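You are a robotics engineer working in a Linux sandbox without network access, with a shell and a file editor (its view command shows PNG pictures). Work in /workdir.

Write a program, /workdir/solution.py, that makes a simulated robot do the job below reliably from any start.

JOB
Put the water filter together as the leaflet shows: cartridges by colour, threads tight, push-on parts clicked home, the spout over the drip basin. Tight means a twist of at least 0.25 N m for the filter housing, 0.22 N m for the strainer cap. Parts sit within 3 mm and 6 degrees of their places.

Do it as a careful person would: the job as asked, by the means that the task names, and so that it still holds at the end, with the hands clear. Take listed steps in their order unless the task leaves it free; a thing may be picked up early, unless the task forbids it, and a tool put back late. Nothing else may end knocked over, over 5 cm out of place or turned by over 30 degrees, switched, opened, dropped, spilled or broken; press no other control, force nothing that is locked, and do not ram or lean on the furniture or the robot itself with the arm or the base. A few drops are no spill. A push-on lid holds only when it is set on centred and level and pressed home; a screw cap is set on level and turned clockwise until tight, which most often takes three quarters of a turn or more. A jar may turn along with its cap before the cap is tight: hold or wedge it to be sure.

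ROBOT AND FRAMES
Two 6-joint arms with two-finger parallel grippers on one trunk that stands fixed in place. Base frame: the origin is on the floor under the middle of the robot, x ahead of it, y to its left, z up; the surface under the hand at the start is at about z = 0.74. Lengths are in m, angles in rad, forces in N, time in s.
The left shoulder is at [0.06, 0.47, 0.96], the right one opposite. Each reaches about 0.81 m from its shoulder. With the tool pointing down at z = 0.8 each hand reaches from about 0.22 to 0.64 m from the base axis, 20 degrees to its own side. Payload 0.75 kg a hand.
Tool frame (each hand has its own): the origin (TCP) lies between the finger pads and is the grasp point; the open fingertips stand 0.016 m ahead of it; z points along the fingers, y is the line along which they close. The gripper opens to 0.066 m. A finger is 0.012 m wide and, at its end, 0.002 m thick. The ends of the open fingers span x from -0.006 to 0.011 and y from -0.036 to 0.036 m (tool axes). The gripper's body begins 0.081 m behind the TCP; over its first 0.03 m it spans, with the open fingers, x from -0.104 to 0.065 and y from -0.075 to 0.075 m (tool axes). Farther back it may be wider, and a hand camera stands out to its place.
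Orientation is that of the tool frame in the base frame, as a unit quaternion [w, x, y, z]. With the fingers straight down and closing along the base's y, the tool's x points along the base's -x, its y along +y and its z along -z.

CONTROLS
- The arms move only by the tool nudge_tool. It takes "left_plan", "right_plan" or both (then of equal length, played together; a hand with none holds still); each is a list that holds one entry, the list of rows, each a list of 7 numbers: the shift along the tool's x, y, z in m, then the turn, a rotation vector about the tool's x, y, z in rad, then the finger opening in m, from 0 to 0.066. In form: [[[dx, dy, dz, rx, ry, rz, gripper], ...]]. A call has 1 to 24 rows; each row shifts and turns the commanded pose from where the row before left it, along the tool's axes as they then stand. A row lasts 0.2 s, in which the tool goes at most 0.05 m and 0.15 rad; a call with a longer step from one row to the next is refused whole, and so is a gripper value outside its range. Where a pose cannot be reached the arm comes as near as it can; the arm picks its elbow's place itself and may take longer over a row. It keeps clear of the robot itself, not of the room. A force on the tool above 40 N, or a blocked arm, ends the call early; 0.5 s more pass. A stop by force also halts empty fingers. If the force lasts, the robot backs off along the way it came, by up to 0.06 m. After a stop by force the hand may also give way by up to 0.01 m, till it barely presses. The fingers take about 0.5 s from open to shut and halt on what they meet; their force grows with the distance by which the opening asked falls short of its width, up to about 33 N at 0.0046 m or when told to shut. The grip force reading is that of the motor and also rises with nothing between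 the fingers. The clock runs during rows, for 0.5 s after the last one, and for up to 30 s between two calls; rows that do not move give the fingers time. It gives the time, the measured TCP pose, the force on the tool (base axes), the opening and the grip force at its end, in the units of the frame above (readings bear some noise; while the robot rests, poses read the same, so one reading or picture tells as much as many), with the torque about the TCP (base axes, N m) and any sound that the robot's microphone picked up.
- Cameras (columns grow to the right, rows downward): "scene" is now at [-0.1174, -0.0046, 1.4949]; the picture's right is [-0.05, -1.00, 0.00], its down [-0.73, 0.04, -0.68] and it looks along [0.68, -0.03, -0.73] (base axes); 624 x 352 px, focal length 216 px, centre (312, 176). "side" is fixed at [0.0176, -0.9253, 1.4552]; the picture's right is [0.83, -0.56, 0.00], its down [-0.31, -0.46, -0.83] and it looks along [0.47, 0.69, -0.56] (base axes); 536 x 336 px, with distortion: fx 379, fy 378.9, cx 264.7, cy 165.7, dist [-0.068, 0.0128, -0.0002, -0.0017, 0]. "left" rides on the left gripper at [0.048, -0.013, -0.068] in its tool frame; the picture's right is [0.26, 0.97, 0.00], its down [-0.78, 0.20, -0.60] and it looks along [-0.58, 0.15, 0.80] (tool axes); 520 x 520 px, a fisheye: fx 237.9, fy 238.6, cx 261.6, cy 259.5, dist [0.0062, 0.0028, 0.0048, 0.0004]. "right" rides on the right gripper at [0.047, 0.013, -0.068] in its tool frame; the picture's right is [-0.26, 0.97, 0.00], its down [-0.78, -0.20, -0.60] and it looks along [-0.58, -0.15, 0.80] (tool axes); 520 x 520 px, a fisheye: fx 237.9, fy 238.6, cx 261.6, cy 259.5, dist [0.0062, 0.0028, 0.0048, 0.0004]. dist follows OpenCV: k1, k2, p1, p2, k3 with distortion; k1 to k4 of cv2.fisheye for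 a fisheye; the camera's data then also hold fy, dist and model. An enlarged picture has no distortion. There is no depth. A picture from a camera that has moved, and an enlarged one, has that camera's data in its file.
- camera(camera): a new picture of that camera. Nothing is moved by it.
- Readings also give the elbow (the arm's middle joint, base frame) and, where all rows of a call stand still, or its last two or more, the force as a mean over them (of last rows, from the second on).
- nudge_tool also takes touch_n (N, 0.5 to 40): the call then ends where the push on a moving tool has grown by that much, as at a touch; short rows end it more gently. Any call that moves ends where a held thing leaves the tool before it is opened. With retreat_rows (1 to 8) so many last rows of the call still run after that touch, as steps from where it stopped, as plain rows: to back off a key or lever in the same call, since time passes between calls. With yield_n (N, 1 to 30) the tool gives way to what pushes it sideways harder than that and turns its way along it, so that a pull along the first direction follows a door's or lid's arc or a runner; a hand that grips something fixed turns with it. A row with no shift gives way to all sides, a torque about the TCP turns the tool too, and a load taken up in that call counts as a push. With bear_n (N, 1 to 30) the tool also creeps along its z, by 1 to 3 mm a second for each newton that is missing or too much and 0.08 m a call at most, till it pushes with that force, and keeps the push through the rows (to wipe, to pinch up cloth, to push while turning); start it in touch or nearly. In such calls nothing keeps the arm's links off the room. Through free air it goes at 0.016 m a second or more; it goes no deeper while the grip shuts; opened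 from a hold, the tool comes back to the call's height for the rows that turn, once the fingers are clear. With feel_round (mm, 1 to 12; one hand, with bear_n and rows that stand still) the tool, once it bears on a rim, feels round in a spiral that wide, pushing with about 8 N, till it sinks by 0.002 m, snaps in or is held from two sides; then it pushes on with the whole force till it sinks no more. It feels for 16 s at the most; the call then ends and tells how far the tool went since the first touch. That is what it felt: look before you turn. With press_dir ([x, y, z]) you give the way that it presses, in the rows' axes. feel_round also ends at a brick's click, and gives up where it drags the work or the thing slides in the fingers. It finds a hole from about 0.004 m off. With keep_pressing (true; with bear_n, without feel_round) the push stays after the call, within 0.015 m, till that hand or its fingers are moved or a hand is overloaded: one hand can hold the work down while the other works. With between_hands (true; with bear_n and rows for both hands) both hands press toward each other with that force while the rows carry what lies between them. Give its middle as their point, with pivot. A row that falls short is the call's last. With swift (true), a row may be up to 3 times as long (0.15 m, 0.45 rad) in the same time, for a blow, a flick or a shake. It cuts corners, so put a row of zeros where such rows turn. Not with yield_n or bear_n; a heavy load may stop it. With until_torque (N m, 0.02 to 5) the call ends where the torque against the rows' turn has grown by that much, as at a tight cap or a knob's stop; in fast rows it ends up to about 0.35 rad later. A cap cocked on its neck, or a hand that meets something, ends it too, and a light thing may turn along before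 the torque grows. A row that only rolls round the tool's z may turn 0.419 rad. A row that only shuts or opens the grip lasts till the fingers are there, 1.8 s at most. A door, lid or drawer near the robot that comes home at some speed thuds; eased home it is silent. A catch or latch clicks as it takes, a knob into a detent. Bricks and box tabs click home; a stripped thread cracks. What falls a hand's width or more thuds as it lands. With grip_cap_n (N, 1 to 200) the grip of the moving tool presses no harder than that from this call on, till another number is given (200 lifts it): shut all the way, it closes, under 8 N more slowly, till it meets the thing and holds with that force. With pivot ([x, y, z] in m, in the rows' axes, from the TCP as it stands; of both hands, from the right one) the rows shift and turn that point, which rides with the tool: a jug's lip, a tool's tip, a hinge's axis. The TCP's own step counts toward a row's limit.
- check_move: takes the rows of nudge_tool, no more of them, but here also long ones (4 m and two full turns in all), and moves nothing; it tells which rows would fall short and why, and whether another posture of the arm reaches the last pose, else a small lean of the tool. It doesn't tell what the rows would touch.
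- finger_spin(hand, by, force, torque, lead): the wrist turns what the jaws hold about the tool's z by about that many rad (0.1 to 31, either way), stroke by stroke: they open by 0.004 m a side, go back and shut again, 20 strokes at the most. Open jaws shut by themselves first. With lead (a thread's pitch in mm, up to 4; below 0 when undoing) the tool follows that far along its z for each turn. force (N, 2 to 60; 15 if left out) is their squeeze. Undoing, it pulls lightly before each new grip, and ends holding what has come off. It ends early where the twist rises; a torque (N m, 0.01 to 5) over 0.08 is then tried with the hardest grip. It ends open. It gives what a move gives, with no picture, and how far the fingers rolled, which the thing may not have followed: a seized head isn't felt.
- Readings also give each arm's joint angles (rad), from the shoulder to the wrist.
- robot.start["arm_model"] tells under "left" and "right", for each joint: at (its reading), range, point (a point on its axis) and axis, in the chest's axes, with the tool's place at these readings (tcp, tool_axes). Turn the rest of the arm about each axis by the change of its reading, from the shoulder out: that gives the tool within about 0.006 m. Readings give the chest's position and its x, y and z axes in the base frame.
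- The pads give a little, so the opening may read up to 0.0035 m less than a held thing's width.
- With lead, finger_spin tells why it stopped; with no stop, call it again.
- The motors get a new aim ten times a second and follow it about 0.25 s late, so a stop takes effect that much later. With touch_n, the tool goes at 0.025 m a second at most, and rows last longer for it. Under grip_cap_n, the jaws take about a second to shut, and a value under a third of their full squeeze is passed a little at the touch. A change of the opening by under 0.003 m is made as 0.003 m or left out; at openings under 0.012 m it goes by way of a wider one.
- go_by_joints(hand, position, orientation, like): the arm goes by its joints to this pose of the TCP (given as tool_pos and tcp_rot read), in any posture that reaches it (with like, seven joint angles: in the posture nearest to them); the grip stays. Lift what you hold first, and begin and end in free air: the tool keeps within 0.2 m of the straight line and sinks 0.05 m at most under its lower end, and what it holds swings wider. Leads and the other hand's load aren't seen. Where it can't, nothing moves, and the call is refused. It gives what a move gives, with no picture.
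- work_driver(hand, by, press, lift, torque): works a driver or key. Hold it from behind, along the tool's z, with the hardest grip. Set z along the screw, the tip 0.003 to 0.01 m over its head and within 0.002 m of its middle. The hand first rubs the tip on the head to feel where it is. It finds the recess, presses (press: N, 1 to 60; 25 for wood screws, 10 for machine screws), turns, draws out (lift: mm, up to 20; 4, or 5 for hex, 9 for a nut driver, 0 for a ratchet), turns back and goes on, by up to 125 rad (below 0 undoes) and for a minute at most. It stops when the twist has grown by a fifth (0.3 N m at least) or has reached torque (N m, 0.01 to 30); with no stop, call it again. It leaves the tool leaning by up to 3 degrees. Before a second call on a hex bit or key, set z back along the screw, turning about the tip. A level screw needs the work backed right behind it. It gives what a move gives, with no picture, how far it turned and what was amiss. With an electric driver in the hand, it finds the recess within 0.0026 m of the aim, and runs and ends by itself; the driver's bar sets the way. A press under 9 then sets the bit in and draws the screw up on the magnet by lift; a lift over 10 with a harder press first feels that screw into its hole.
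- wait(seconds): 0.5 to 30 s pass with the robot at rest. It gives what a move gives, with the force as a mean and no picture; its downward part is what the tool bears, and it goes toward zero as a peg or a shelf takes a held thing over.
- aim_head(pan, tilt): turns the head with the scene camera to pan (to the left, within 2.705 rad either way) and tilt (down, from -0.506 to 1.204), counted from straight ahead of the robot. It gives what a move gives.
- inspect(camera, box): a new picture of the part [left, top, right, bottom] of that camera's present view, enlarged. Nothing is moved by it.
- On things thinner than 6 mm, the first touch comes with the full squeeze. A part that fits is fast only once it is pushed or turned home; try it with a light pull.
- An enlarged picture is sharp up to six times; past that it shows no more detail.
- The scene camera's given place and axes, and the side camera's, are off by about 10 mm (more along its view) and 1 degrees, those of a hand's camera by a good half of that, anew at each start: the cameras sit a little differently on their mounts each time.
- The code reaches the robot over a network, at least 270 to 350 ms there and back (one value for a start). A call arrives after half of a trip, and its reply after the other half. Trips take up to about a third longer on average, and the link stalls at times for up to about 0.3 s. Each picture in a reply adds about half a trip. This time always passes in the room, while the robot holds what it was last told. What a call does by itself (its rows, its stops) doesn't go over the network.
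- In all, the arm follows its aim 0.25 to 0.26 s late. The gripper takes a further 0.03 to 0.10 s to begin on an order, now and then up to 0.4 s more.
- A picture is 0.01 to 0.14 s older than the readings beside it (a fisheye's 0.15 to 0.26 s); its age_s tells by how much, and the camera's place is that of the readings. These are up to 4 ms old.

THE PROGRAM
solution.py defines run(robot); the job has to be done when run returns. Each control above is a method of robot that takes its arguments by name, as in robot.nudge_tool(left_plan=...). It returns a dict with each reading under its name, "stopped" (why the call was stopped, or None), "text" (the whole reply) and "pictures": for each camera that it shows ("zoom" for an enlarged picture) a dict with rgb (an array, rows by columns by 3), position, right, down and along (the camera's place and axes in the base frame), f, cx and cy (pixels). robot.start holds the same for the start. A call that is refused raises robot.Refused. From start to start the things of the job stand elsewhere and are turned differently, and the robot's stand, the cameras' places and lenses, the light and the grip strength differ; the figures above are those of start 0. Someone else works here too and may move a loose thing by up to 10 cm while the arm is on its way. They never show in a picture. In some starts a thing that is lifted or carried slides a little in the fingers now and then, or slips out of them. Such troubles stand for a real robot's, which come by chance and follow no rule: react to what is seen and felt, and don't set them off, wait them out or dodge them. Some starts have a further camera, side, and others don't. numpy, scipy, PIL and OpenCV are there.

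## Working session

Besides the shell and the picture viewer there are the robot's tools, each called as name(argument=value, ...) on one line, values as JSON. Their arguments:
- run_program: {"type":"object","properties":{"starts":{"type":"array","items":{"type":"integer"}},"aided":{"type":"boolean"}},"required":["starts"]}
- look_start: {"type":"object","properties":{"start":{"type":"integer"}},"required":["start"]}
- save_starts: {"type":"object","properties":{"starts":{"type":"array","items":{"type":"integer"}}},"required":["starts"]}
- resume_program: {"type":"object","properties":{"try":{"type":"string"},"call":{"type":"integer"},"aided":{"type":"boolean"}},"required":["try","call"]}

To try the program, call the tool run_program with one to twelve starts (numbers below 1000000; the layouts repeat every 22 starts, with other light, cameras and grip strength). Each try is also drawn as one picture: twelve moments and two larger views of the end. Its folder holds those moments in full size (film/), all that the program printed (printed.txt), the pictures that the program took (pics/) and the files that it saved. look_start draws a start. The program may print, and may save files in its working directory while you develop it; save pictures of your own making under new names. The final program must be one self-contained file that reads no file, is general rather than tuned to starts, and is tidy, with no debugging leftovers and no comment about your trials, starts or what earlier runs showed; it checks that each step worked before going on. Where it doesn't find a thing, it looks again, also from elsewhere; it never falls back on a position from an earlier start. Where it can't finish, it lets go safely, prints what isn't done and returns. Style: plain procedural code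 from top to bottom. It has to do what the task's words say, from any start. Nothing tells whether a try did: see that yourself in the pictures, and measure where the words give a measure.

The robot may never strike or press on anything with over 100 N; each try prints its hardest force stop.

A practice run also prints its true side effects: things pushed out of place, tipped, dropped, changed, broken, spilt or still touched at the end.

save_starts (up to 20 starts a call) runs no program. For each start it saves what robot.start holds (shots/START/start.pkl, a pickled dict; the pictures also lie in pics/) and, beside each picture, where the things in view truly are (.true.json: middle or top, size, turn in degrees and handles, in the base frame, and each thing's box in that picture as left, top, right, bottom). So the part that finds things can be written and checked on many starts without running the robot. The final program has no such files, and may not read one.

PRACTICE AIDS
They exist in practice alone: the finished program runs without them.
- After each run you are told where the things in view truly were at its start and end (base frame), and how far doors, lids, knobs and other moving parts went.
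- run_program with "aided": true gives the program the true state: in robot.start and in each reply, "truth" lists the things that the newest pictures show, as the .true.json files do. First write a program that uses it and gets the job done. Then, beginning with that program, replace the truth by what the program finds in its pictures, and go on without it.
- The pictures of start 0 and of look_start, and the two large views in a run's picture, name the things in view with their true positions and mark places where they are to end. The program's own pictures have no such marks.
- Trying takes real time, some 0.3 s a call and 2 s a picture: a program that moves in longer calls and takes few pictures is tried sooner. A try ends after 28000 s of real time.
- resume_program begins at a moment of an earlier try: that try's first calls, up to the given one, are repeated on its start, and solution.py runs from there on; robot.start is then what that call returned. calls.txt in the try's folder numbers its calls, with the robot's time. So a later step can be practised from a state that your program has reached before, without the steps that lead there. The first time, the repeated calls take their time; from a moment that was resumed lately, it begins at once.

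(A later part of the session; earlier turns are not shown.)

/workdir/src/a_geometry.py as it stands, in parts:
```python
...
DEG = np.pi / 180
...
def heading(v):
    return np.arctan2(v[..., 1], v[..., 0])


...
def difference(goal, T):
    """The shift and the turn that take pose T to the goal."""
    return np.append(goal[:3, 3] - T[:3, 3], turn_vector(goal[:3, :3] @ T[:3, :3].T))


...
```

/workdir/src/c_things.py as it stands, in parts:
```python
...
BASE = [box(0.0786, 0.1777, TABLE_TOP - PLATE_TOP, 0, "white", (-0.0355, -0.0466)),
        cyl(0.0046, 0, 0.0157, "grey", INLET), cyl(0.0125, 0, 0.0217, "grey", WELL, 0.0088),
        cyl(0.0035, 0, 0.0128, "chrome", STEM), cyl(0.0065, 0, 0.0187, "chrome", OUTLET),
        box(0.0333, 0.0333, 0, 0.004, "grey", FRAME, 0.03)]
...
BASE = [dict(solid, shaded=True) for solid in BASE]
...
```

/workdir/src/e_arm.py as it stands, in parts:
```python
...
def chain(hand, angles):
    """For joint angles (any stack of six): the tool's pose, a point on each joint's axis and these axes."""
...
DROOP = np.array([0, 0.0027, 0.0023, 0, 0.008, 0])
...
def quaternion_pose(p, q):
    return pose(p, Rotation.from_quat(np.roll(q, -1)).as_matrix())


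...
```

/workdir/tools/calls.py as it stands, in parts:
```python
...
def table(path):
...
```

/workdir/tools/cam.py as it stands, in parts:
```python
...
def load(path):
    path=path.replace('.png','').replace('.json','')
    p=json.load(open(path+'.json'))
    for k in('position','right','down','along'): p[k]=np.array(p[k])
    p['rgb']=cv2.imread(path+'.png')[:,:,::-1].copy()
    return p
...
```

```bash
cd /workdir && ls runs/016_start1 && cat tools/calls.py && python3 - <<'E'
import pickle,numpy as np
np.set_printoptions(precision=2,suppress=True,linewidth=200)
exec(open('tools/dev.py').read())
for run,h,a,b in (('016_start1','left',148,170),('016_start2','right',233,252)):
    C=pickle.load(open('runs/%s/calls.pkl'%run,'rb'))
    for c in C:
        if a<=c['n']<=b:
            r=c['reply']; T=quaternion_pose(r[h+'_tool_pos'],r[h+'_tcp_rot'])
            rows=c['kw'].get(h+'_plan',[[]])[0]
            print(c['n'],len(rows),'t%.1f'%r['clock'],'p',T[:3,3]*1e3,'az %.1f'%(heading(T[:3,2])/DEG),'gap %.1f'%(r[h+'_finger_gap']*1e3),r[h+'_grasp_force'],r[h+'_ft_force'],r[h+'_torque'],str(r['stopped'])[:60])
print(C[245]['reply']['text'])
E
```

```text
calls.pkl
calls.txt
ck_280.pkl
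ck_45.pkl
ck_491.pkl
ck_76.pkl
film
film.png
fitlog.txt
fits.pkl
log.txt
pics
printed.txt
solution.py
exec(open('/workdir/tools/dev.py').read())
def table(path):
    C=pickle.load(open(path+'/calls.pkl','rb')); out=[]
    for h in SIDE: ARMS[h]={}
    for i,c in enumerate(C):
        if c['name']!='nudge_tool': continue
        h='left' if 'left_plan' in c['kw'] else 'right'
        if i+1>=len(C): break
        aim=C[i+1]['aim'][h]
        if (aim==c['aim'][h]).all() and len(c['kw'][h+'_plan'][0])==24: continue
        note_readings(c['reply']); a=ARMS[h]
        out.append(dict(n=c['n'],h=h,q=a['angles'].copy(),aim=aim,way=c['way'][h],w=a['wrench'].copy(),rows=len(c['kw'][h+'_plan'][0]),load=loads(h,a['angles']),clock=c['reply']['clock']))
    return out
148 2 t318.8 p [470.1  -1.1 807.9] az 17.3 gap 33.9 25.2 [-6.6, 12.2, 2.4] [0.0, -0.03, -0.02] None
149 18 t323.2 p [467.7  -1.4 801.5] az -114.4 gap 33.1 25.3 [-12.8, 9.7, 3.9] [-0.04, 0.15, 0.25] None
150 2 t324.5 p [468.3  -0.6 800.9] az -114.5 gap 53.0 0.1 [7.8, -5.0, -1.3] [0.0, 0.04, -0.1] None
151 20 t329.3 p [470.8  -1.4 808.4] az 16.4 gap 53.0 0.0 [-7.2, 13.5, 1.5] [0.01, -0.03, -0.1] None
152 2 t331.3 p [470.9  -0.7 808.2] az 17.3 gap 33.3 24.6 [-2.2, 2.1, 3.5] [0.12, 0.15, 0.09] None
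153 18 t339.0 p [452.2 -14.2 803.2] az -117.5 gap 21.8 23.9 [-17.4, 9.6, 6.4] [-0.07, -0.18, 0.22] None
154 2 t340.3 p [449.  -10.4 793.2] az -119.6 gap 52.6 0.1 [4.2, -3.2, -3.6] [-0.05, -0.12, -0.03] None
155 20 t345.2 p [472.1  -2.5 805.2] az 16.9 gap 52.6 0.1 [3.6, -5.3, 1.1] [0.1, 0.0, -0.01] None
156 2 t346.7 p [473.    4.4 801.7] az 19.3 gap 32.2 25.1 [-10.0, 16.6, 2.8] [-0.05, -0.12, -0.07] None
157 18 t349.8 p [474.7   0.3 802.5] az -16.9 gap 29.5 23.4 [-2.5, 5.4, 0.0] [-0.06, -0.22, -0.16] stopped in row 6 (left hand): the torque grew by the amount 
158 2 t351.0 p [475.8   0.3 804.7] az -16.4 gap 53.6 0.0 [1.0, -0.5, -4.6] [0.11, 0.02, 0.04] None
159 6 t353.1 p [478.2  -1.6 820.8] az 16.1 gap 53.6 0.4 [-7.8, 15.2, 1.2] [0.0, -0.07, -0.17] None
160 2 t355.0 p [478.8   3.2 820.5] az 18.0 gap 28.7 24.5 [-5.0, 10.0, 5.8] [-0.05, -0.07, -0.08] None
161 19 t357.3 p [484.8   0.7 824. ] az 2.3 gap 0.0 17.5 [-0.2, 1.1, 1.7] [0.05, -0.03, 0.09] stopped in row 3 (left hand): the held thing left the tool; 
162 2 t358.5 p [485.3  -0.9 829. ] az 1.5 gap 53.0 0.1 [4.1, -4.9, -4.4] [0.01, -0.03, -0.09] None
163 4 t360.2 p [473.4  -4.9 820.5] az 14.5 gap 53.0 0.0 [-5.7, 9.6, 1.4] [0.05, -0.01, -0.09] None
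164 2 t361.9 p [473.3  -1.3 819.9] az 16.4 gap 33.3 24.8 [1.8, -4.0, 5.0] [0.21, 0.3, 0.13] None
165 18 t365.4 p [481.7   0.1 826.2] az -43.6 gap 0.0 17.7 [-2.3, 3.0, -0.2] [-0.04, -0.08, -0.02] stopped in row 9 (left hand): the held thing left the tool; 
166 2 t366.8 p [483.5  -1.2 831.5] az -43.8 gap 52.6 0.0 [2.1, -3.6, -4.3] [-0.1, -0.08, 0.06] None
167 10 t369.6 p [474.4  -5.  819.6] az 14.6 gap 52.6 0.1 [-8.1, 13.4, 1.5] [-0.09, 0.02, -0.07] None
168 2 t371.1 p [474.3  -1.3 819.3] az 16.3 gap 33.1 25.0 [-3.3, 5.0, 4.3] [0.27, 0.26, 0.18] None
169 18 t374.3 p [476.2  -9.1 826. ] az -32.0 gap 0.0 19.0 [-2.1, 2.6, 0.5] [-0.03, 0.0, 0.02] stopped in row 7 (left hand): the held thing left the tool; 
170 2 t375.6 p [477.5  -9.9 831.6] az -32.1 gap 53.6 0.1 [3.8, -5.7, -3.2] [0.13, -0.01, 0.0] None
233 2 t442.4 p [558.  -66.2 907.2] az 100.3 gap 36.3 33.0 [7.0, 3.3, 4.5] [-0.15, 0.32, 0.2] None
234 16 t446.4 p [557.2 -63.7 911.5] az -17.0 gap 36.3 33.1 [-7.1, -11.3, 1.9] [0.2, 0.15, 0.09] None
235 2 t447.7 p [555.  -62.2 908.4] az -16.7 gap 56.6 0.1 [8.7, 11.7, 1.6] [-0.2, 0.09, -0.07] None
236 18 t452.1 p [558.7 -67.4 906.8] az 100.3 gap 56.2 0.0 [-15.3, -7.2, 1.1] [0.01, 0.0, -0.14] None
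237 2 t453.5 p [558.5 -67.3 906.6] az 100.6 gap 36.7 33.0 [8.5, 3.8, 4.6] [-0.09, -0.01, -0.03] None
238 16 t457.5 p [555.9 -63.2 910.9] az -16.9 gap 36.7 33.2 [-6.4, -11.0, 0.6] [0.18, -0.02, 0.08] None
239 2 t458.7 p [554.6 -62.3 906.9] az -16.9 gap 55.8 0.1 [6.8, 8.0, 0.4] [-0.14, 0.01, -0.09] None
240 18 t463.1 p [559.3 -67.6 905.4] az 100.4 gap 55.8 0.0 [-10.1, -5.3, 0.1] [0.02, 0.04, -0.09] None
241 2 t465.1 p [558.5 -67.6 905.4] az 100.6 gap 36.3 33.0 [1.1, 0.4, 2.9] [-0.15, 0.05, 0.09] None
242 16 t466.6 p [557.2 -69.9 906.3] az 85.1 gap 36.7 32.7 [-7.4, -3.8, -1.4] [0.03, 0.25, -0.42] stopped in row 4 (right hand): the torque grew by the amount
243 2 t467.9 p [557.9 -69.  910. ] az 85.3 gap 55.4 0.0 [0.6, 0.4, -3.9] [0.0, -0.04, -0.06] None
244 4 t469.5 p [560.5 -67.3 921.7] az 99.3 gap 55.4 0.1 [-15.2, -7.1, -1.2] [0.07, -0.07, -0.04] None
245 2 t470.9 p [558.  -67.2 921.5] az 100.3 gap 35.1 33.4 [0.3, -0.6, 4.7] [-0.08, 0.26, 0.03] None
246 16 t472.8 p [558.2 -67.6 924.8] az 81.2 gap 0.0 25.5 [-5.6, -2.8, 0.6] [0.08, -0.06, -0.05] stopped in row 3 (right hand): the held thing left the tool;
247 2 t474.0 p [559.  -66.9 926.9] az 80.9 gap 55.8 0.0 [0.6, 0.3, -3.0] [-0.04, -0.1, -0.06] None
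248 4 t475.6 p [561.1 -66.3 921.3] az 98.6 gap 55.8 0.0 [-14.0, -6.8, 0.0] [0.05, 0.08, -0.13] None
249 2 t477.1 p [557.7 -66.2 921.3] az 99.8 gap 34.7 32.8 [-11.6, -7.7, 2.8] [0.02, 0.12, 0.1] None
250 16 t478.9 p [557.8 -64.8 924.7] az 81.7 gap 0.0 23.6 [2.4, 0.6, 0.5] [-0.02, -0.04, 0.03] stopped in row 3 (right hand): the held thing left the tool;
251 2 t480.1 p [558.3 -64.2 927. ] az 81.6 gap 55.4 0.1 [1.5, 0.4, -4.0] [-0.11, -0.01, 0.01] None
252 4 t481.8 p [559.8 -67.  921.5] az 98.7 gap 55.4 0.0 [-14.5, -6.3, -0.5] [0.06, 0.03, -0.11] None
clock: 472.8
left_tool_pos: [0.2697, 0.6198, 1.0958]
left_tcp_rot: [-0.007, -0.302, 0.953, -0.003]
left_ft_force: [0.4, -0.7, -0.7]
left_torque: [-0.01, 0.02, 0.01]
left_finger_gap: 0.0558
left_grasp_force: 0.0
left_joint angles: [-0.621, -0.318, 0.0, 1.782, 0.002, 1.695, -0.007]
left_elbow: [0.0299, 0.4481, 1.2639]
right_tool_pos: [0.5582, -0.0676, 0.9248]
right_tcp_rot: [0.303, -0.62, 0.681, 0.244]
right_ft_force: [-5.6, -2.8, 0.6]
right_torque: [0.08, -0.06, -0.05]
right_finger_gap: 0.0
right_grasp_force: 25.5
right_joint angles: [0.501, 0.77, 0.0, 1.037, 0.778, 0.944, -1.323]
right_elbow: [0.2809, -0.349, 1.1339]
right joints allow a turn about the tool's z of: [4.363, -1.745]
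chest position: [-0.0002, 0.0001, 0.96]
chest axes: [[1.0, 0.0, 0.0], [0.0, 1.0, 0.0], [0.0, 0.0, 1.0]]
head pan, tilt: [0.002, 0.867]
stopped in row 3 (right hand): the held thing left the tool; the commanded pose is now the measured one
```

```bash
cd /workdir && for s in 3 8; do echo "#### $s"; cut -c1-200 runs/016_start$s/log.txt | tail -n +5; done
```

```text
#### 3
[45 104s] plan_grip basin (597.4 -340.7 750.0) right w58 7/69 via None
[52 117s] take True gap 56.7 true 593 -346 790 t0 y-97
[55 124s] line_up 7/-36 seen (1.2 -1.0 1.4)
[65] lower 0.3 of 4 12:1.6 11:1.3 9:1.5 8:1.8 7:1.8 5:1.0 1:1.8 0:0.5 0:0.7 0:0.7 Fz 7 true 490 -149 785 t1 y180
[70 142s] seated True (0.4 1.2 -0.2) turn -180.0 true 490 -149 784 t0 y180
[70 142s] mount_part basin True =====
[70 142s] plan_grip grid (596.4 -243.7 750.0) right w12 7/11 via None
[77 157s] take True gap 10.5 true 591 -245 789 t0 y-70
[80 161s] line_up 7/-19 seen (0.9 -0.6 1.0)
[87] lower 9.6 of 9 19:1.2 16:2.4 12:0.9 12:0.3 11:2.4 10:1.3 10:1.3 Fz 6 true 492 -148 804 t0 y-90
[93 176s] line_up 7/-20 seen (0.6 -1.9 1.8)
[105] lower 5.2 of 9 20:1.1 19:0.1 17:0.2 16:0.4 15:0.3 12:0.4 11:0.8 10:0.5 9:0.5 8:2.0 6:0.7 5:1.1 Fz 7 true 490 -150 801 t11 y-90
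[111 198s] line_up 5/-25 seen (1.0 -0.9 1.4)
[121] lower 6.0 of 9 18:0.9 16:1.3 16:2.1 13:0.5 12:0.8 10:1.4 7:0.7 6:0.7 6:0.3 6:2.7 Fz 5 true 496 -148 802 t8 y-89
[127 217s] line_up 4/-23 seen (1.0 -0.7 1.1)
[139] lower 5.3 of 9 21:0.8 19:1.3 19:1.9 17:0.7 15:1.6 14:1.7 13:1.3 9:1.0 8:0.7 7:0.4 5:0.7 5:0.1 Fz 10 true 491 -149 801 t11 y-87
[145 239s] line_up 2/-23 seen (0.0 0.0 0.0)
[152] lower 11.6 of 9 20:1.4 19:2.3 15:2.3 13:0.4 12:1.0 12:1.5 12:1.1 Fz 4 true 492 -146 806 t8 y-89
[158 254s] line_up 2/-31 seen (0.6 -1.1 2.2)
[171] lower 3.0 of 9 21:2.2 19:0.2 19:0.5 17:0.7 15:0.2 13:0.3 11:0.5 7:2.5 5:0.4 5:0.4 4:1.0 4:0.6 3:0.8 Fz 7 true 491 -150 801 t10 y-89
[176 277s] seated False (1.1 -1.2 5.6) turn -90.6 true 491 -150 800 t11 y-89
[176 277s] plan_grip grid (494.9 -140.7 800.9) right w12 10/-36 via None
[184 291s] take True gap 10.5 true 492 -151 837 t11 y-90
[187 293s] line_up 0/-60 seen (0.3 -0.8 2.2)
[194] lower 9.5 of 9 17:0.7 18:1.2 14:1.2 13:1.1 10:1.2 9:0.7 10:2.7 Fz 2 true 492 -148 805 t0 y-90
[200 308s] line_up 0/64 seen (0.3 -0.8 2.7)
[210] lower 7.8 of 9 21:0.1 20:1.1 20:1.3 16:1.2 13:2.0 9:1.8 9:1.5 8:1.8 8:0.6 8:0.5 Fz 6 true 490 -149 804 t1 y-90
[213 323s] line_up 0/50 seen (-0.0 -0.7 2.6)
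[224] lower 8.0 of 9 21:0.6 19:0.4 18:0.7 17:1.0 15:1.0 14:2.1 11:1.3 9:1.1 8:0.4 8:1.8 8:2.1 Fz 4 true 492 -148 804 t1 y-90
[230 343s] line_up 0/22 seen (0.4 -0.9 2.3)
[240] lower 8.3 of 9 21:1.4 21:1.6 18:0.8 17:0.9 13:0.7 13:0.9 9:3.0 8:1.2 8:1.3 8:1.2 Fz 5 true 488 -148 804 t0 y-90
[243 359s] line_up 1/-15 seen (0.3 -0.7 2.5)
[254] lower 8.1 of 9 22:0.5 22:1.1 18:1.0 17:1.1 15:0.3 12:1.1 11:1.2 9:0.2 8:0.4 8:1.2 8:1.0 Fz 5 true 490 -147 804 t0 y-90
[257 376s] line_up 1/-37 seen (0.5 -0.9 2.3)
[273] lower -0.1 of 9 21:0.8 21:1.8 18:1.9 17:1.5 15:0.3 15:0.0 12:0.7 11:1.4 8:1.9 6:0.7 4:1.0 1:1.4 1:2.0 0:2.1 -0:1.5 -0:0.5 Fz 5 true 490 -149 796 t1 y-89
[278 403s] seated True (0.4 0.2 -0.1) turn -90.6 true 490 -149 795 t0 y-89
[278 403s] mount_part grid True =====
[278 403s] plan_grip ring (415.4 -264.7 759.0) right w58 0/-30 via (270.0 -30.0)
[285 422s] take True gap 27.5 true 410 -271 799 t0 y-72
[292] lower 2.6 of 0 5:1.0 3:1.6 3:1.6 3:1.3 3:1.3 Fz 16 true 267 -36 745 t0 y-66
[295 439s] plan_grip ring (269.4 -32.5 742.0) left w58 14/-22 via None
[308 469s] take True gap 27.9 true 271 -38 780 t0 y-65
   see_grip UNSEEN(0.0 0.0 0.0)
   see_grip UNSEEN(0.0 0.0 0.0)
[315 478s] line_up 14/-3 seen (-0.6 0.2 0.5)
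[321 485s] line_up 13/-3 seen (-0.6 0.1 0.5)
[336] lower 0.0 of 15 25:0.9 24:0.9 24:2.3 17:4.0 17:0.8 17:1.0 15:0.7 13:1.5 9:0.6 3:1.3 0:0.9 -0:1.2 0:1.1 0:1.0 0:1.1 Fz 6 true 560 114 776 t0 y-9
[341 510s] seated True (0.8 -0.7 0.1) turn 20.0 true 560 114 776 t0 y-9
[341 510s] mount_part ring True =====
[341 510s] plan_grip sediment (554.4 279.3 784.0) left w36 22/-1 via None
[349 526s] take True gap 33.6 true 548 275 822 t0 y157
[355 533s] line_up 22/-3 seen (-0.4 -0.1 0.7)
[367] lower 0.2 of 20 30:0.3 26:1.8 21:2.5 22:2.0 17:0.7 17:1.1 16:0.6 15:0.8 14:0.7 2:0.6 0:0.5 0:0.5 Fz 8 true 559 114 833 t1 y140
[372 555s] seated True (0.1 -0.8 -0.5) turn -140.0 true 559 114 833 t0 y140
[372 555s] mount_part sediment True =====
[372 555s] pressing_pose left 22/-2
[380 570s] push 20 F (-0.2 0.9 21.8) moved (-1.9 2.0 -0.9) clicks 0
[382 575s] push 28 F (5.1 -3.1 28.6) moved (0.4 -0.2 -1.1) clicks 0
[384 580s] push 33 F (8.9 -5.5 32.6) moved (0.2 0.0 -0.9) clicks 0
[386 584s] press_home False true 559 115 833 t0 y140
[386 584s] plan_grip knob (738.4 -441.7 751.0) right w32 29/22 via None
[396 606s] take True gap 30.4 true 734 -447 787 t0 y154
[403 617s] line_up 30/24 seen (0.7 -1.7 0.8)
[418] lower 1.2 of 12 23:0.8 21:1.5 18:1.4 17:0.9 16:1.3 14:1.8 13:1.7 11:0.5 10:0.6 9:0.5 6:0.9 4:0.7 1:0.7 1:1.1 1:1.0 Fz 7 true 473 -55 786 t1 y-160
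[423 642s] seated True (0.8 0.2 0.4) turn 160.6 true 473 -55 786 t0 y-160
[423 642s] pressing_pose right 14/0
   [430] nudge_tool  heard=snap 
[431 659s] push 20 F (2.9 1.8 20.5) moved (0.1 0.1 -1.5) clicks 1
[433 663s] press_home True true 473 -55 785 t0 y-160
[433 663s] mount_part knob True =====
[433 663s] plan_grip spout (686.6 -287.5 756.2) right w10 30/-1 via None
[440 677s] take True gap 6.9 true 693 -333 880 t8 y21
   see_grip UNSEEN(0.0 0.0 0.0)
[443 682s] line_up 29/-61 seen (-0.2 -0.2 1.3)
[450] lower 11.2 of 18 24:2.8 24:2.6 20:1.0 19:1.2 16:1.6 13:3.3 11:2.8 Fz 8 true 552 -178 879 t6 y-24
   see_grip UNSEEN(0.0 0.0 0.0)
   see_grip (7.5 -7.7 -5.3)(2.2 11.4 -4.6)
[459 702s] line_up 40/-59 seen (0.1 -0.5 0.3)
[471] lower 12.3 of 18 29:0.4 27:1.2 25:1.3 25:1.2 21:1.3 21:1.2 20:1.7 18:0.7 16:0.1 14:0.5 14:0.7 12:0.4 Fz -2 true 543 -174 874 t8 y-27
[477 723s] line_up 41/-60 seen (0.2 -0.3 1.5)
[486] lower 10.6 of 18 28:1.3 26:0.9 22:1.5 21:0.6 20:0.7 19:0.6 16:0.6 13:1.3 11:2.7 Fz 5 true 546 -170 875 t8 y-27
[492 741s] line_up 40/-59 seen (0.4 -0.2 0.6)
[504] lower 15.7 of 18 29:1.3 28:1.3 28:1.4 24:0.4 23:0.7 23:0.7 20:1.7 19:1.9 16:0.6 16:1.0 16:1.0 16:1.4 Fz -2 true 543 -174 879 t7 y-26
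[507 759s] line_up 40/-57 seen (-0.2 -0.3 1.5)
[518] lower 9.8 of 18 29:0.6 28:1.0 25:0.3 23:0.2 21:0.8 20:0.9 17:0.8 16:0.9 13:0.5 12:0.6 10:2.6 Fz 5 true 546 -171 875 t6 y-27
[523 781s] seated False None true 498 -149 914 t3 y-40
find again
   [526] nudge_tool  heard=thud 
[528 792s] plan_grip spout (645.3 -627.7 792.7) right w10 58/-35 via None
[532 804s] locate FAILED
[532 804s] take False gap 65.7 true 562 -633 749 t93 y-90
find again
[538 819s] plan_grip spout (645.3 -627.7 792.7) right w10 58/-35 via None
[542 830s] locate FAILED
[542 830s] take False gap 65.7 true 562 -633 749 t93 y-90
find again
[548 845s] mount_part spout False =====
#### 8
[45 107s] plan_grip ring (437.3 -315.7 759.0) right w58 22/-66 via None
[53 125s] take True gap 28.1 true 438 -310 800 t0 y-115
   see_grip UNSEEN(0.0 0.0 0.0)
[58 134s] line_up 22/0 seen (0.1 0.7 1.2)
[64 141s] line_up 22/0 seen (0.2 0.8 1.1)
[70] lower 19.6 of 15 25:1.6 26:2.1 25:1.0 19:1.7 18:1.3 20:2.8 Fz 1 true 561 -53 796 t0 y-34
[76 155s] line_up 22/0 seen (0.2 0.6 1.1)
[94] lower 4.0 of 15 29:1.6 29:0.1 29:0.2 27:1.2 27:0.9 27:1.2 25:1.1 25:1.0 18:2.4 13:3.0 11:0.8 9:0.2 4:0.4 4:0.8 4:0.8 4:0.7 4:0.9 4:0.8 Fz 12 true 560 -55 780 t8 y-35
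[99 186s] seated True (0.9 0.6 0.0) turn 30.1 true 560 -54 776 t0 y-35
[99 186s] mount_part ring True =====
[99 186s] plan_grip membrane (574.3 235.3 784.0) left w35 45/81 via None
[110 213s] take True gap 33.7 true 580 238 825 t3 y108
   see_grip (1.1 -4.8 0.6)(-2.3 2.4 -0.0)
[117 227s] line_up 46/-5 seen (-3.8 -1.4 -2.8)
[118] lower 32.4 of 20 32:2.0 Fz -1 true 557 -56 866 t2 y1
[121 231s] line_up 47/-6 seen (-3.9 -1.4 -2.7)
[138] lower 1.2 of 20 33:1.5 32:1.7 30:0.8 27:1.8 26:0.6 26:0.7 25:1.1 24:1.9 20:1.3 17:0.5 17:0.3 14:1.1 4:1.2 3:0.8 2:0.5 2:0.5 1:0.7 Fz 4 true 558 -54 835 t2 y1
[143 261s] seated True (-0.6 -0.4 -0.2) turn -0.1 true 559 -55 833 t0 y1
[143 261s] mount_part membrane True =====
[143 261s] pressing_pose right 29/5
[153 288s] push 20 F (4.0 2.7 24.3) moved (0.1 -0.6 -0.4) clicks 0
[155 293s] push 28 F (-11.1 -8.6 24.9) moved (0.3 -0.7 0.3) clicks 0
[157 298s] push 33 F (3.6 3.1 30.5) moved (-0.5 -1.0 0.6) clicks 0
[159 302s] press_home False true 559 -55 833 t0 y1
[159 302s] plan_grip knob (291.3 -64.7 751.0) right w32 14/7 via None
[167 316s] take True gap 30.3 true 291 -59 791 t0 y-1
[173 323s] line_up 15/4 seen (-0.2 -0.5 0.1)
[188] lower 0.7 of 12 24:1.4 22:0.9 22:1.2 19:1.3 15:2.4 13:1.2 13:2.0 11:0.7 10:0.4 9:0.5 6:0.5 4:0.2 2:0.4 1:0.6 1:0.6 Fz 5 true 473 -55 786 t1 y-20
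[193 350s] seated True (0.1 0.4 -0.1) turn 19.8 true 473 -55 786 t0 y-20
[193 350s] pressing_pose right 14/7
   [201] nudge_tool  heard=snap 
[202 368s] push 20 F (-3.8 -2.9 20.1) moved (-0.7 -0.7 -0.8) clicks 1
[204 372s] press_home True true 473 -55 785 t0 y-22
[204 372s] mount_part knob True =====
[204 372s] plan_grip spout (666.2 -321.1 756.2) right w10 30/-4 via None
[211 387s] take True gap 10.4 true 675 -358 877 t3 y9
   see_grip UNSEEN(0.0 0.0 0.0)
   see_grip (-0.4 -9.1 -1.9)(3.5 3.2 -6.5)
[220 397s] line_up 33/-25 seen (0.3 0.6 2.5)
[233] lower 5.2 of 18 30:1.7 29:1.4 25:1.4 27:1.2 24:0.8 23:1.0 21:0.8 17:2.0 13:1.7 13:2.0 11:1.5 6:1.5 5:1.6 Fz 2 true 571 -189 867 t4 y0
[238 422s] seated False (-1.0 0.7 3.5) turn -95.4 true 571 -194 854 t4 y-9
[238 422s] plan_grip spout (570.8 -155.4 778.5) right w10 29/-18 via None
[248 439s] take True gap 9.6 true 574 -194 891 t4 y-8
[251 441s] line_up 29/-31 seen (0.5 -0.0 2.9)
[260] lower 16.8 of 18 27:0.4 24:1.3 24:1.6 23:1.3 22:0.8 20:0.8 19:0.3 17:0.3 17:1.3 Fz 3 true 574 -188 877 t5 y-8
[263 457s] line_up 29/-33 seen (0.6 0.2 2.4)
[264] lower 32.7 of 18 33:2.4 Fz -0 true 575 -186 891 t5 y-8
[273 466s] line_up 30/-32 seen (0.5 -0.1 2.7)
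[281] lower 21.5 of 18 29:1.2 27:1.3 26:1.1 26:1.3 23:0.4 20:0.9 21:0.8 22:0.7 Fz -1 true 574 -190 880 t2 y-7
[284 480s] line_up 31/-30 seen (0.5 0.1 2.5)
[293] lower 18.1 of 18 28:1.4 27:2.3 25:1.3 24:3.1 21:1.3 22:2.2 19:0.6 18:1.3 18:2.5 Fz 2 true 574 -187 876 t4 y-7
[296 496s] line_up 30/-32 seen (0.5 0.2 2.5)
[305] lower 20.8 of 18 30:1.7 30:0.9 28:0.8 26:0.5 25:0.6 21:2.0 21:1.9 21:2.1 21:2.0 Fz 2 true 577 -186 875 t4 y-5
   see_grip (2.1 0.1 2.0)
[311 513s] line_up 31/-32 seen (0.4 0.2 2.6)
[320] lower 21.5 of 18 29:0.3 29:0.5 27:0.8 25:1.2 23:1.3 24:1.5 21:0.3 21:0.4 22:1.1 Fz -1 true 574 -189 879 t2 y-5
[325 532s] seated True (1.2 -1.3 1.3) turn -87.5 true 578 -195 854 t4 y0
[325 532s] widest_swing right w10 n7 44/-14..44/-69 1.4s
[339 557s] seated True (-0.5 -0.8 1.5) turn -30.5 true 541 -175 854 t3 y-54
[339 557s] widest_swing right w10 n4 45/69..45/38 0.5s
[351 584s] seated False (1.1 -1.1 2.0) turn 0.7 true 532 -149 854 t4 y-90
[351 584s] plan_grip spout (572.9 -157.3 777.0) right w10 27/49 via None
[359 600s] take True gap 9.6 true 532 -145 892 t5 y-91
[362 602s] line_up 30/58 seen (-2.3 0.1 2.4)
[392] lower 14.2 of 18 29:3.2 25:2.4 25:2.6 24:1.1 24:0.5 25:1.5 25:1.7 24:1.7 25:1.7 24:0.9 25:1.0 24:0.8 24:0.9 24:1.1 25:0.9 24:1.0 24:0.8 25:0.7 24:0.6 25:0.6 25:0.9 24:1.0 24:0.7 24:0.7 24:0.7 23
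   see_grip (-1.8 -1.1 -2.1)
[395 647s] line_up 30/62 seen (-1.4 0.4 2.7)
[405] lower 20.5 of 18 31:2.6 27:2.1 25:0.9 25:0.6 25:0.5 24:2.4 20:0.7 20:0.5 20:0.2 21:0.3 Fz -1 true 538 -150 881 t2 y-94
[408 664s] line_up 30/60 seen (-2.2 -0.0 2.0)
[420] lower 17.7 of 18 32:0.8 31:1.3 29:0.9 27:0.4 28:0.9 27:2.8 24:2.2 20:2.6 18:2.8 19:2.8 18:0.7 18:1.0 Fz 3 true 540 -150 877 t3 y-94
[423 684s] line_up 30/62 seen (-2.1 0.1 1.9)
[424] lower 32.8 of 18 33:2.0 Fz -4 true 538 -148 891 t3 y-94
[430 692s] line_up 30/58 seen (-2.3 -0.4 2.0)
[443] lower 15.6 of 18 31:0.4 31:0.5 30:2.5 27:0.2 23:1.6 23:0.6 24:0.4 22:2.3 20:0.6 17:0.3 16:0.5 16:0.5 16:0.6 Fz -0 true 535 -147 871 t1 y-94
[446 713s] line_up 31/56 seen (-2.4 -0.4 2.2)
[447] lower 32.2 of 18 32:1.7 Fz -1 true 535 -148 887 t1 y-94
[452 721s] seated True (-1.0 0.6 1.7) turn -4.6 true 531 -149 854 t4 y-90
[452 721s] widest_swing right w10 n1 37/52..37/48 0.2s
[464 739s] seated False (0.1 -1.8 4.0) turn 6.1 true 531 -146 854 t4 y-95
[464 739s] plan_grip spout (571.9 -158.0 779.0) right w10 29/45 via None
[472 754s] take True gap 9.6 true 530 -147 888 t4 y-94
   see_grip (-0.4 0.1 2.3)
[482 765s] line_up 29/57 seen (-2.1 0.1 2.0)
[495] lower 18.0 of 18 33:1.1 33:1.0 33:0.9 32:0.6 27:1.2 27:0.6 24:0.1 24:0.2 21:0.8 21:0.1 20:0.3 18:1.6 18:0.8 Fz -1 true 535 -145 873 t3 y-94
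[498 784s] line_up 29/56 seen (-2.2 -0.1 2.1)
[499] lower 32.6 of 18 33:2.2 Fz -2 true 536 -145 887 t3 y-95
[502 788s] line_up 28/56 seen (-2.2 -0.1 2.0)
[517] lower 0.4 of 18 29:2.1 27:0.8 25:0.6 24:0.9 21:1.1 19:1.1 18:2.5 17:0.9 17:0.8 14:0.5 11:0.6 3:0.8 0:0.7 0:0.8 0:0.9 Fz 5 true 537 -146 857 t2 y-95
[522 815s] seated False (0.6 1.0 -0.0) turn 1.3 true 531 -151 854 t4 y-90
[522 815s] mount_part spout False =====
[522 815s] plan_grip basin (555.3 -284.7 750.0) right w58 45/78 via None
[530 831s] take True gap 57.0 true 559 -277 790 t1 y-82
[539 841s] line_up 44/53 seen (-1.9 0.9 0.8)
[551] lower 1.0 of 4 17:1.5 16:0.7 14:1.1 12:0.8 11:0.5 9:0.6 7:0.7 5:1.3 2:0.9 1:0.3 1:0.3 1:0.2 Fz 10 true 488 -151 784 t1 y-90
[556 863s] seated True (0.7 -0.5 0.3) turn 89.7 true 488 -150 784 t0 y-90
[556 863s] mount_part basin True =====
```

```bash
cd /workdir
python3 - <<'E'
exec(open('/workdir/tools/calls.py').read())
np.set_printoptions(precision=1,suppress=True,linewidth=220,formatter={'float':lambda x:'%5.1f'%x})
t=table('runs/016_start3')
prev=None
for c in t:
    if 184<=c['n']<=225:
        off=c['q']-c['aim']-DROOP*c['load']
        if prev is not None: print(c['n'],c['rows'],'%4.1f'%(c['clock']-prev['clock']),'daim',(c['aim']-prev['aim'])*1e3,'dq',(c['q']-prev['q'])*1e3,'off',off*1e3)
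    prev=c
E
```

```text
184 7  2.3 daim [ -1.2 -85.3 -31.7  10.0  90.3 -17.9] dq [  0.2 -53.9 -34.3   1.6  89.9 -12.0] off [  2.9  22.2   1.1  -3.5  -1.0   0.5]
185 5  2.2 daim [-41.0 166.7 -191.1 134.1 192.5 -88.4] dq [-40.6 138.5 -189.1 130.8 190.8 -85.1] off [  3.2  -7.3   3.2  -6.8  -2.1   3.9]
188 2  2.8 daim [  0.0   3.6   0.0   0.7  -2.9  -6.7] dq [ -0.0   5.9  -6.0   2.6   3.2  -8.9] off [  3.2  -5.1  -2.7  -4.9   4.0   1.7]
189 2  1.3 daim [  0.0   3.8   0.0  -3.5   0.0  -1.2] dq [ -0.7  -0.2   0.1   0.4  -2.7  -2.8] off [  2.6  -9.1  -2.7  -1.0   1.3   0.1]
190 2  1.2 daim [  0.0   3.6   0.0  -0.4   4.9   0.0] dq [  0.4   6.5   0.2  -0.5   6.1   0.5] off [  2.9  -6.2  -2.4  -1.0   2.6   0.7]
191 2  1.2 daim [  0.0   3.6   0.0  -0.8 -10.0   0.0] dq [ -1.5   3.4  -2.0   1.3  -9.8  -1.8] off [  1.5  -6.4  -4.4   1.0   2.7  -1.2]
192 2  1.3 daim [  0.0   3.6   0.0   3.5   4.0  -0.5] dq [  0.8   5.1  -1.3   4.7   5.4  -0.8] off [  2.2  -4.9  -5.6   2.2   4.1  -1.4]
193 2  1.2 daim [  0.0   3.5   0.0  -6.8  -7.1   4.7] dq [ -0.5   4.7  -6.1  -6.0   0.6   1.5] off [  1.7  -3.9 -11.7   3.0  11.8  -4.7]
194 2  1.2 daim [  0.0   3.4   0.0   4.2   0.0   0.0] dq [ -0.2   1.0  -2.3   1.3  -7.1   1.4] off [  1.5  -6.2 -14.1   0.0   4.7  -3.3]
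195 4  1.7 daim [ -1.5 -41.5 -26.8   4.5  31.7  -1.4] dq [  0.4 -10.7 -19.0   2.3  35.7   3.4] off [  3.5  24.5  -6.4  -2.2   8.7   1.5]
198 2  2.7 daim [ -1.8 -17.3  42.3   3.2 -17.8 -10.1] dq [ -2.3 -20.1  32.7   7.6 -23.0 -14.7] off [  3.0  21.9 -15.9   2.3   3.5  -3.0]
201 2  2.7 daim [  0.0   0.0   6.3  -2.9  -6.5   0.0] dq [ -0.5  -1.1   3.9   0.0  -2.8  -0.5] off [  2.5  20.8 -18.4   5.2   7.2  -3.6]
202 2  1.2 daim [  0.0   0.0   6.3   0.0  -8.4  -0.5] dq [ -1.6  -1.8   7.4  -0.8  -9.9  -1.3] off [  0.9  19.0 -17.2   4.4   5.7  -4.4]
203 2  1.2 daim [  0.0   0.0   6.3   7.0  -7.9  -1.4] dq [ -0.2  -0.9   1.3   0.5  -3.2  -0.3] off [  0.7  18.1 -22.2  -2.1  10.3  -3.3]
204 2  1.3 daim [  0.0   0.0   6.3   5.2  -5.9  -1.4] dq [  0.0   0.2  13.5   4.2 -11.6   0.6] off [  0.8  18.3 -15.0  -3.1   4.6  -1.3]
205 2  1.2 daim [  0.0  27.5   0.0   1.0  -7.8  -1.8] dq [ -0.3   1.2   8.0   3.0  -8.8  -1.4] off [  0.4  -7.9  -7.0  -1.1   3.6  -1.0]
206 2  1.3 daim [  0.0   3.8   0.0  -2.8 -11.7  -1.2] dq [  0.6   6.1   1.2   0.0  -7.3   0.5] off [  1.0  -5.7  -5.8   1.8   8.0   0.8]
207 2  1.2 daim [  0.0   3.8   0.0  -2.6 -10.7  -0.9] dq [ -0.6   2.3  -2.4   0.6 -12.7  -0.8] off [  0.4  -7.2  -8.2   5.0   5.9   0.8]
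208 2  1.2 daim [  0.0   3.6   0.0  -2.0   6.0  -1.3] dq [ -0.2  -0.0   1.8  -7.8  -1.5   0.7] off [  0.2 -10.8  -6.4  -0.8  -1.6   2.8]
209 2  1.3 daim [  0.0   3.7   0.0   8.3   3.0  -2.2] dq [  0.2   1.8  -2.1   3.4   7.9  -1.0] off [  0.5 -12.8  -8.5  -5.7   3.3   4.0]
210 2  1.2 daim [  0.0   3.8   0.0   2.6  -5.1  -1.0] dq [ -0.3   1.6  -2.7   1.3   2.7  -2.7] off [  0.2 -15.0 -11.1  -7.0  11.1   2.3]
211 5  1.8 daim [ -2.9 -55.6 -17.9  -7.3  38.3   2.9] dq [ -0.6 -20.5  -5.4  -0.5  28.7  -0.4] off [  2.5  20.2   1.3  -0.2   1.6  -0.9]
214 2  2.7 daim [  0.0  32.5  -9.9   2.0   0.0  -2.0] dq [  0.0   3.9  -8.7  -0.8   0.5   0.3] off [  2.6  -8.5   2.5  -3.0   2.0   1.4]
215 2  1.3 daim [  0.0   4.3  -1.2   2.5   0.0  -2.2] dq [ -1.0   6.2  -5.1   3.8   3.7  -2.3] off [  1.5  -6.6  -1.3  -1.8   5.7   1.3]
216 2  1.2 daim [  0.0   3.7   0.0   1.4  -3.8  -2.1] dq [ -0.0   1.9   2.5   0.5  -7.1  -0.2] off [  1.5  -8.4   1.2  -2.7   2.4   3.1]
217 2  1.3 daim [  0.0   3.8   0.0   1.0   0.0  -2.3] dq [  0.0   1.1  -0.6   1.7  -1.6  -0.6] off [  1.5 -11.1   0.5  -2.0   0.8   4.8]
218 2  1.2 daim [  0.0   3.6   0.0  -2.6   3.8  -1.6] dq [  0.5   4.3  -0.5  -0.1   6.2  -7.5] off [  2.0 -10.4   0.1   0.5   3.3  -1.0]
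219 2  1.3 daim [  0.0   3.6   0.0  -1.6  -8.5   7.7] dq [ -0.7   3.7  -2.4   2.0 -12.5   0.6] off [  1.3 -10.4  -2.3   4.1  -0.8  -8.1]
220 2  1.2 daim [  0.0   3.5   0.0  -2.0   8.7   2.5] dq [ -0.7   5.3  -0.0  -4.2   9.8   2.8] off [  0.7  -8.5  -2.3   1.9   0.4  -7.8]
221 2  1.3 daim [  0.0   3.7   0.0   5.8  -8.9   0.0] dq [  0.3   4.0  -0.2   1.3  -2.2   1.9] off [  1.0  -8.2  -2.5  -2.6   7.1  -5.9]
222 2  1.2 daim [  0.0   3.7   0.0   1.8  -7.6  -4.5] dq [ -0.3   2.7  -3.5   0.5  -2.0   1.6] off [  0.8  -9.2  -6.0  -4.0  12.7   0.2]
223 2  1.2 daim [  0.0   3.6   0.0   1.9  -2.4  -2.4] dq [  0.1   0.4  -0.4  -0.3  -7.2   0.2] off [  0.9 -12.4  -6.4  -6.1   7.8   2.8]
224 2  1.3 daim [  0.0   3.6   0.0   1.7   7.0  -2.5] dq [ -1.1   0.1   0.5   1.7  -1.8  -1.7] off [ -0.2 -15.9  -5.9  -6.1  -1.0   3.6]
225 5  1.8 daim [ -3.0 -55.0 -16.2  -6.2  26.5   4.7] dq [ -0.4 -21.9  -4.9   1.7  25.6  -2.7] off [  2.4  17.3   5.4   1.7  -1.9  -3.9]
```

```bash
cd /workdir && python3 - <<'E'
exec(open('/workdir/tools/calls.py').read())
np.set_printoptions(precision=1,suppress=True,linewidth=220,formatter={'float':lambda x:'%5.1f'%x})
C=pickle.load(open('runs/016_start3/calls.pkl','rb'))
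h='right'; prev=None
for c in C:
    if 184<=c['n']<=210:
        r=c['reply']
        if h+'_joint angles' not in r: print(c['n'],c['name'],list(r)[:5]); continue
        q=np.array(r[h+'_joint angles'])[[0,1,3,4,5,6]]; T=quaternion_pose(r[h+'_tool_pos'],r[h+'_tcp_rot'])
        d=difference(T,chain(h,q)[0])
        if prev is not None: print(c['n'],c['name'][:5],'dq raw',(q-prev)*1e3,'read-FK',d*1e3,'p',T[:3,3]*1e3, r[h+'_tcp_rot'])
        prev=q
E
```

```text
185 nudge dq raw [-41.0 138.0 -188.0 129.0 188.0 -84.0] read-FK [ -0.2   0.2   0.4   0.9  -0.1  -1.4] p [495.2 -148.7 827.6] [0.008, 0.003, 1.0, -0.003]
186 camera ['stopped', 'text', 'taken', 'truth']
187 inspect ['stopped', 'text', '1.96 times; it has an f, cx and cy of its own', 'truth']
188 nudge dq raw [  0.0   5.0  -5.0   4.0   4.0  -9.0] read-FK [  0.2   0.2   0.2   0.3  -1.6  -1.0] p [495.2 -148.1 826.1] [0.006, -0.001, 1.0, -0.003]
189 nudge dq raw [  0.0   0.0   0.0   0.0  -4.0  -1.0] read-FK [  0.2  -0.2   0.3  -0.1  -0.4  -0.0] p [495.8 -148.0 826.2] [0.007, -0.002, 1.0, -0.002]
190 nudge dq raw [  0.0   7.0   0.0   0.0   7.0   0.0] read-FK [  0.3   0.0   0.5   0.3  -1.6  -0.0] p [494.0 -149.2 822.6] [0.002, -0.002, 1.0, -0.006]
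191 nudge dq raw [  0.0   3.0  -4.0   0.0  -8.0   0.0] read-FK [  0.4  -0.6  -0.3   0.9  -0.4  -0.1] p [496.0 -148.4 821.3] [0.005, -0.002, 1.0, -0.003]
192 nudge dq raw [  0.0   6.0   0.0   5.0   5.0  -4.0] read-FK [  0.5  -0.1   0.5   1.7  -2.0  -2.4] p [494.1 -148.2 818.9] [0.0, -0.002, 1.0, -0.004]
193 nudge dq raw [  0.0   3.0  -7.0  -5.0   0.0   4.0] read-FK [  0.3  -0.8  -0.6  -0.9   0.0  -0.1] p [495.8 -148.7 818.1] [0.002, -0.002, 1.0, -0.006]
194 nudge dq raw [  0.0   2.0   0.0   0.0  -9.0   1.0] read-FK [  0.6  -0.4   0.5   0.9  -0.4  -1.1] p [497.3 -147.4 818.2] [0.005, -0.001, 1.0, -0.003]
195 nudge dq raw [ -2.0 -11.0 -19.0   5.0  37.0   0.0] read-FK [  0.2   0.3   0.4  -0.6  -2.8  -1.2] p [496.9 -146.9 829.4] [0.002, 0.001, 1.0, -0.004]
196 camera ['stopped', 'text', 'taken', 'truth']
197 inspect ['stopped', 'text', '1.96 times; it has an f, cx and cy of its own', 'truth']
198 nudge dq raw [ -2.0 -21.0  33.0   5.0 -25.0 -14.0] read-FK [ -0.3   0.3   0.0  -0.1   0.9  -1.7] p [494.8 -148.2 831.0] [0.004, -0.004, 1.0, 0.002]
199 camera ['stopped', 'text', 'taken', 'truth']
200 inspect ['stopped', 'text', '1.97 times; it has an f, cx and cy of its own', 'truth']
201 nudge dq raw [  0.0  -1.0   4.0   0.0  -3.0   0.0] read-FK [ -0.1   0.1   0.1  -0.1   0.9  -1.7] p [494.6 -148.7 830.5] [0.004, -0.004, 1.0, 0.002]
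202 nudge dq raw [ -2.0   0.0   5.0   0.0  -7.0  -1.0] read-FK [ -0.1   0.2   0.4   0.7  -1.5  -0.7] p [495.2 -149.5 829.4] [0.006, -0.004, 1.0, 0.003]
203 nudge dq raw [  0.0   0.0   0.0   0.0  -2.0   0.0] read-FK [ -0.1   0.2   0.5   1.5  -1.9  -0.7] p [495.5 -149.3 829.5] [0.007, -0.004, 1.0, 0.004]
204 nudge dq raw [  0.0   0.0  14.0   4.0 -14.0   0.0] read-FK [ -0.4   0.0   0.6   0.5  -0.1  -1.3] p [493.6 -149.7 825.6] [0.005, -0.003, 1.0, 0.005]
205 nudge dq raw [  0.0   0.0  10.0   3.0  -8.0   1.0] read-FK [  0.2   0.3   0.5   1.4  -1.4   0.8] p [492.7 -149.9 822.7] [0.004, -0.003, 1.0, 0.006]
206 nudge dq raw [  0.0   7.0   0.0   4.0  -6.0  -1.0] read-FK [  0.4  -0.1   0.6  -1.0  -4.4   1.3] p [492.7 -149.5 819.1] [0.004, -0.003, 1.0, 0.006]
207 nudge dq raw [  0.0   0.0   0.0   0.0 -15.0   0.0] read-FK [  0.5  -0.2   0.1  -1.8  -2.3   1.3] p [495.2 -147.9 818.6] [0.009, -0.003, 1.0, 0.01]
208 nudge dq raw [  0.0   1.0   0.0 -11.0   0.0  -2.0] read-FK [  0.1   0.1   0.1   1.0  -1.0  -2.7] p [495.9 -149.3 818.1] [0.011, -0.004, 1.0, 0.007]
209 nudge dq raw [  0.0   0.0   0.0   4.0   7.0   0.0] read-FK [  0.3   0.2  -0.3   0.1  -0.9  -1.3] p [494.5 -149.4 817.7] [0.007, -0.004, 1.0, 0.006]
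210 nudge dq raw [  0.0   2.0  -3.0   1.0   1.0   0.0] read-FK [  0.0  -0.1  -0.1  -0.6   0.6   1.1] p [494.5 -149.3 817.6] [0.006, -0.005, 1.0, 0.006]
```

```bash
cd /workdir && cat exp/e5.py; ls runs/015*; python3 - <<'E'
exec(open('/workdir/tools/calls.py').read())
import glob
np.set_printoptions(precision=1,suppress=True,linewidth=220,formatter={'float':lambda x:'%5.1f'%x})
d=sorted(glob.glob('runs/015*'))[0]
C=pickle.load(open(d+'/calls.pkl','rb'))
h='right'; prev=None
for c in C[:60]:
    r=c['reply']
    if h+'_joint angles' not in r: continue
    q=np.array(r[h+'_joint angles'])[[0,1,3,4,5,6]]; T=quaternion_pose(r[h+'_tool_pos'],r[h+'_tcp_rot'])
    rows=np.array(c['kw'].get(h+'_plan',[[[0]*7]])[0])
    if prev is not None: print(c['n'],c['name'][:5],len(rows),rows.sum(0)[:3]*1e3,'dq raw',(q-prev)*1e3,'p',T[:3,3]*1e3)
    prev=q
E
```

```text
def run(robot):
    robot = DEV['robot'] = Logged(robot)
    meet_arms(robot); h = 'right'; arm = ARMS[h]
    T = pose([0.5, -0.1, 0.9], leaning(40 * DEG, 20 * DEG)); q = solve_chain(h, T)
    settle_aim(robot, h, solve_chain(h, shifted(T, [0, 0, 0.05])))
    follow(robot, h, joint_line(h, arm['angles'], q))
    for tag, f in (('zero', lambda: send(robot, h, [arm['aim']] * 2)), ('wait', lambda: note_readings(robot.wait(seconds=0.5))), ('zero8', lambda: send(robot, h, [arm['aim']] * 8)),
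                   ('down', lambda: send(robot, h, [solve_chain(h, shifted(chain(h, arm['aim'])[0], [0, 0, -0.002]))] * 2))):
        say(tag)
        for k in range(14 if tag != 'wait' else 3):
            f(); say(np.round((arm['angles'] - arm['aim']) * 1e3, 1), mm(arm['read'][:3, 3] - chain(h, arm['aim'])[0][:3, 3]))
calls.txt
film
film.png
log.txt
pics
printed.txt
solution.pyTraceback (most recent call last):
  File "<stdin>", line 5, in <module>
FileNotFoundError: [Errno 2] No such file or directory: 'runs/015_start0/calls.pkl'
```

```bash
cd /workdir && cat runs/015_start0/log.txt; head -5 runs/015_start0/calls.txt
```

```text
zero
[ 1.   7.9  6.6 -4.3  1.8  8.8] [-1.9 -1.7 -7. ]
[ 1.1  8.7  6.4 -3.5  2.9  8.6] [-2.2 -1.7 -7.5]
[ 1.1  8.6  7.9 -3.5  1.5  8.5] [-2.3 -1.8 -7.9]
[ 1.1  8.8  8.7 -3.1  0.7  6.5] [-2.4 -1.8 -8.2]
[ 0.9  9.8  7.2 -2.2  3.   5.9] [-2.5 -1.8 -8.4]
[ 1.1  9.8  8.1 -2.3  2.1  6.1] [-2.6 -1.8 -8.7]
[ 1.3  9.5  9.3 -2.4  1.1  6.4] [-2.8 -1.8 -8.9]
[ 1.4  9.5 10.1 -2.4  0.4  6.5] [-2.9 -1.8 -9.1]
[ 1.9 10.7  8.1 -4.   3.7  7.7] [-3.  -1.9 -9.3]
[ 1.3 11.5  7.4 -3.8  3.6  7.1] [-2.7 -2.  -9.5]
[ 1.3 11.6  7.6 -3.8  3.3  7.1] [-2.7 -2.  -9.6]
[ 1.4 11.6  8.2 -3.4  2.8  5. ] [-2.8 -2.  -9.8]
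[ 1.5 11.6  9.  -3.5  2.1  5.2] [ -2.9  -2.  -10. ]
[ 1.9 12.5  7.6 -2.8  4.4  5.3] [ -3.2  -1.8 -10.2]
wait
[ 3.  11.7  9.7 -6.4  2.   8. ] [ -3.3  -1.8 -10.3]
[ 3.2 12.1  9.6 -6.4  1.6  8.2] [ -3.3  -1.7 -10.5]
[ 3.3 12.1 10.3 -6.5  0.9  8.3] [ -3.4  -1.7 -10.7]
zero8
[ 3.  11.8 11.3 -6.4  0.3  8. ] [ -3.4  -1.9 -10.8]
[ 2.8 12.9  9.9 -5.5  2.4  7.4] [ -3.5  -1.9 -11.1]
[ 2.7 13.2 10.1 -5.1  2.1  5.2] [ -3.5  -1.9 -11.3]
[ 3.2 13.7 10.2 -5.2  1.4  5.7] [ -3.6  -1.7 -11.6]
[ 3.2 13.9 10.5 -5.2  0.9  5.7] [ -3.6  -1.7 -11.8]
[ 3.3 13.9 11.2 -5.3  0.2  5.9] [ -3.7  -1.7 -12. ]
[ 3.2 15.3  8.7 -4.4  3.2  5.4] [ -3.7  -1.6 -12.1]
[ 3.1 15.1 10.  -4.4  2.   5.3] [ -3.8  -1.7 -12.4]
[ 3.1 15.3 10.2 -4.4  1.7  5.3] [ -3.8  -1.7 -12.5]
[ 3.1 15.5 10.4 -4.4  1.2  5.3] [ -3.8  -1.7 -12.7]
[ 3.3 15.3 11.1 -4.4  0.8  5.5] [ -3.9  -1.7 -12.8]
[ 3.1 15.5 11.1 -4.   0.7  3.3] [ -3.9  -1.7 -12.9]
[ 3.  14.7 12.2 -3.9  0.4  3.1] [ -4.   -1.9 -12.8]
[ 3.1 14.5 12.8 -4.  -0.1  3.2] [ -4.1  -1.9 -12.9]
down
[ 3.5 13.2  8.2 -5.   4.   4. ] [ -3.7  -1.5 -10.8]
[ 3.4 12.7  3.9 -4.6  3.9  5. ] [-2.8 -0.7 -9. ]
[ 3.3  9.6  4.3 -4.8  0.5  5. ] [-2.2 -0.3 -7.1]
[ 3.5  9.7  2.  -4.9  2.6  5.3] [-2.1 -0.1 -6.5]
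[ 3.8 10.5  1.4 -5.1  2.5  5.7] [-2.1  0.1 -6.7]
[ 3.5  9.4  1.1 -4.9  3.8  5.3] [-2.1 -0.1 -6.1]
[ 3.  11.6 -1.1 -4.8  3.8  4.8] [-1.6 -0.  -6.6]
[ 3.5 11.  -1.7 -5.   5.1  5.5] [-1.8  0.2 -6.1]
[ 3.2 12.6 -2.5 -4.9  4.2  5. ] [-1.5  0.2 -6.7]
[ 3.  12.1 -4.  -4.8  6.3  4.9] [-1.4  0.2 -6. ]
[ 3.  12.4 -3.9 -4.8  5.8  4.9] [-1.4  0.2 -6.2]
[ 3.  11.5 -2.3 -4.8  5.2  4.9] [-1.6 -0.  -6.2]
[ 2.9 10.7 -4.  -4.8  7.7  4.8] [-1.5 -0.  -5.3]
[ 2.1 13.6 -7.5 -3.6 10.1  3.4] [-1.1 -0.  -5.9]
1 1.7 s go_by_joints
2 3.3 s nudge_tool
3 4.5 s nudge_tool
4 5.8 s nudge_tool
5 7.0 s nudge_tool
```

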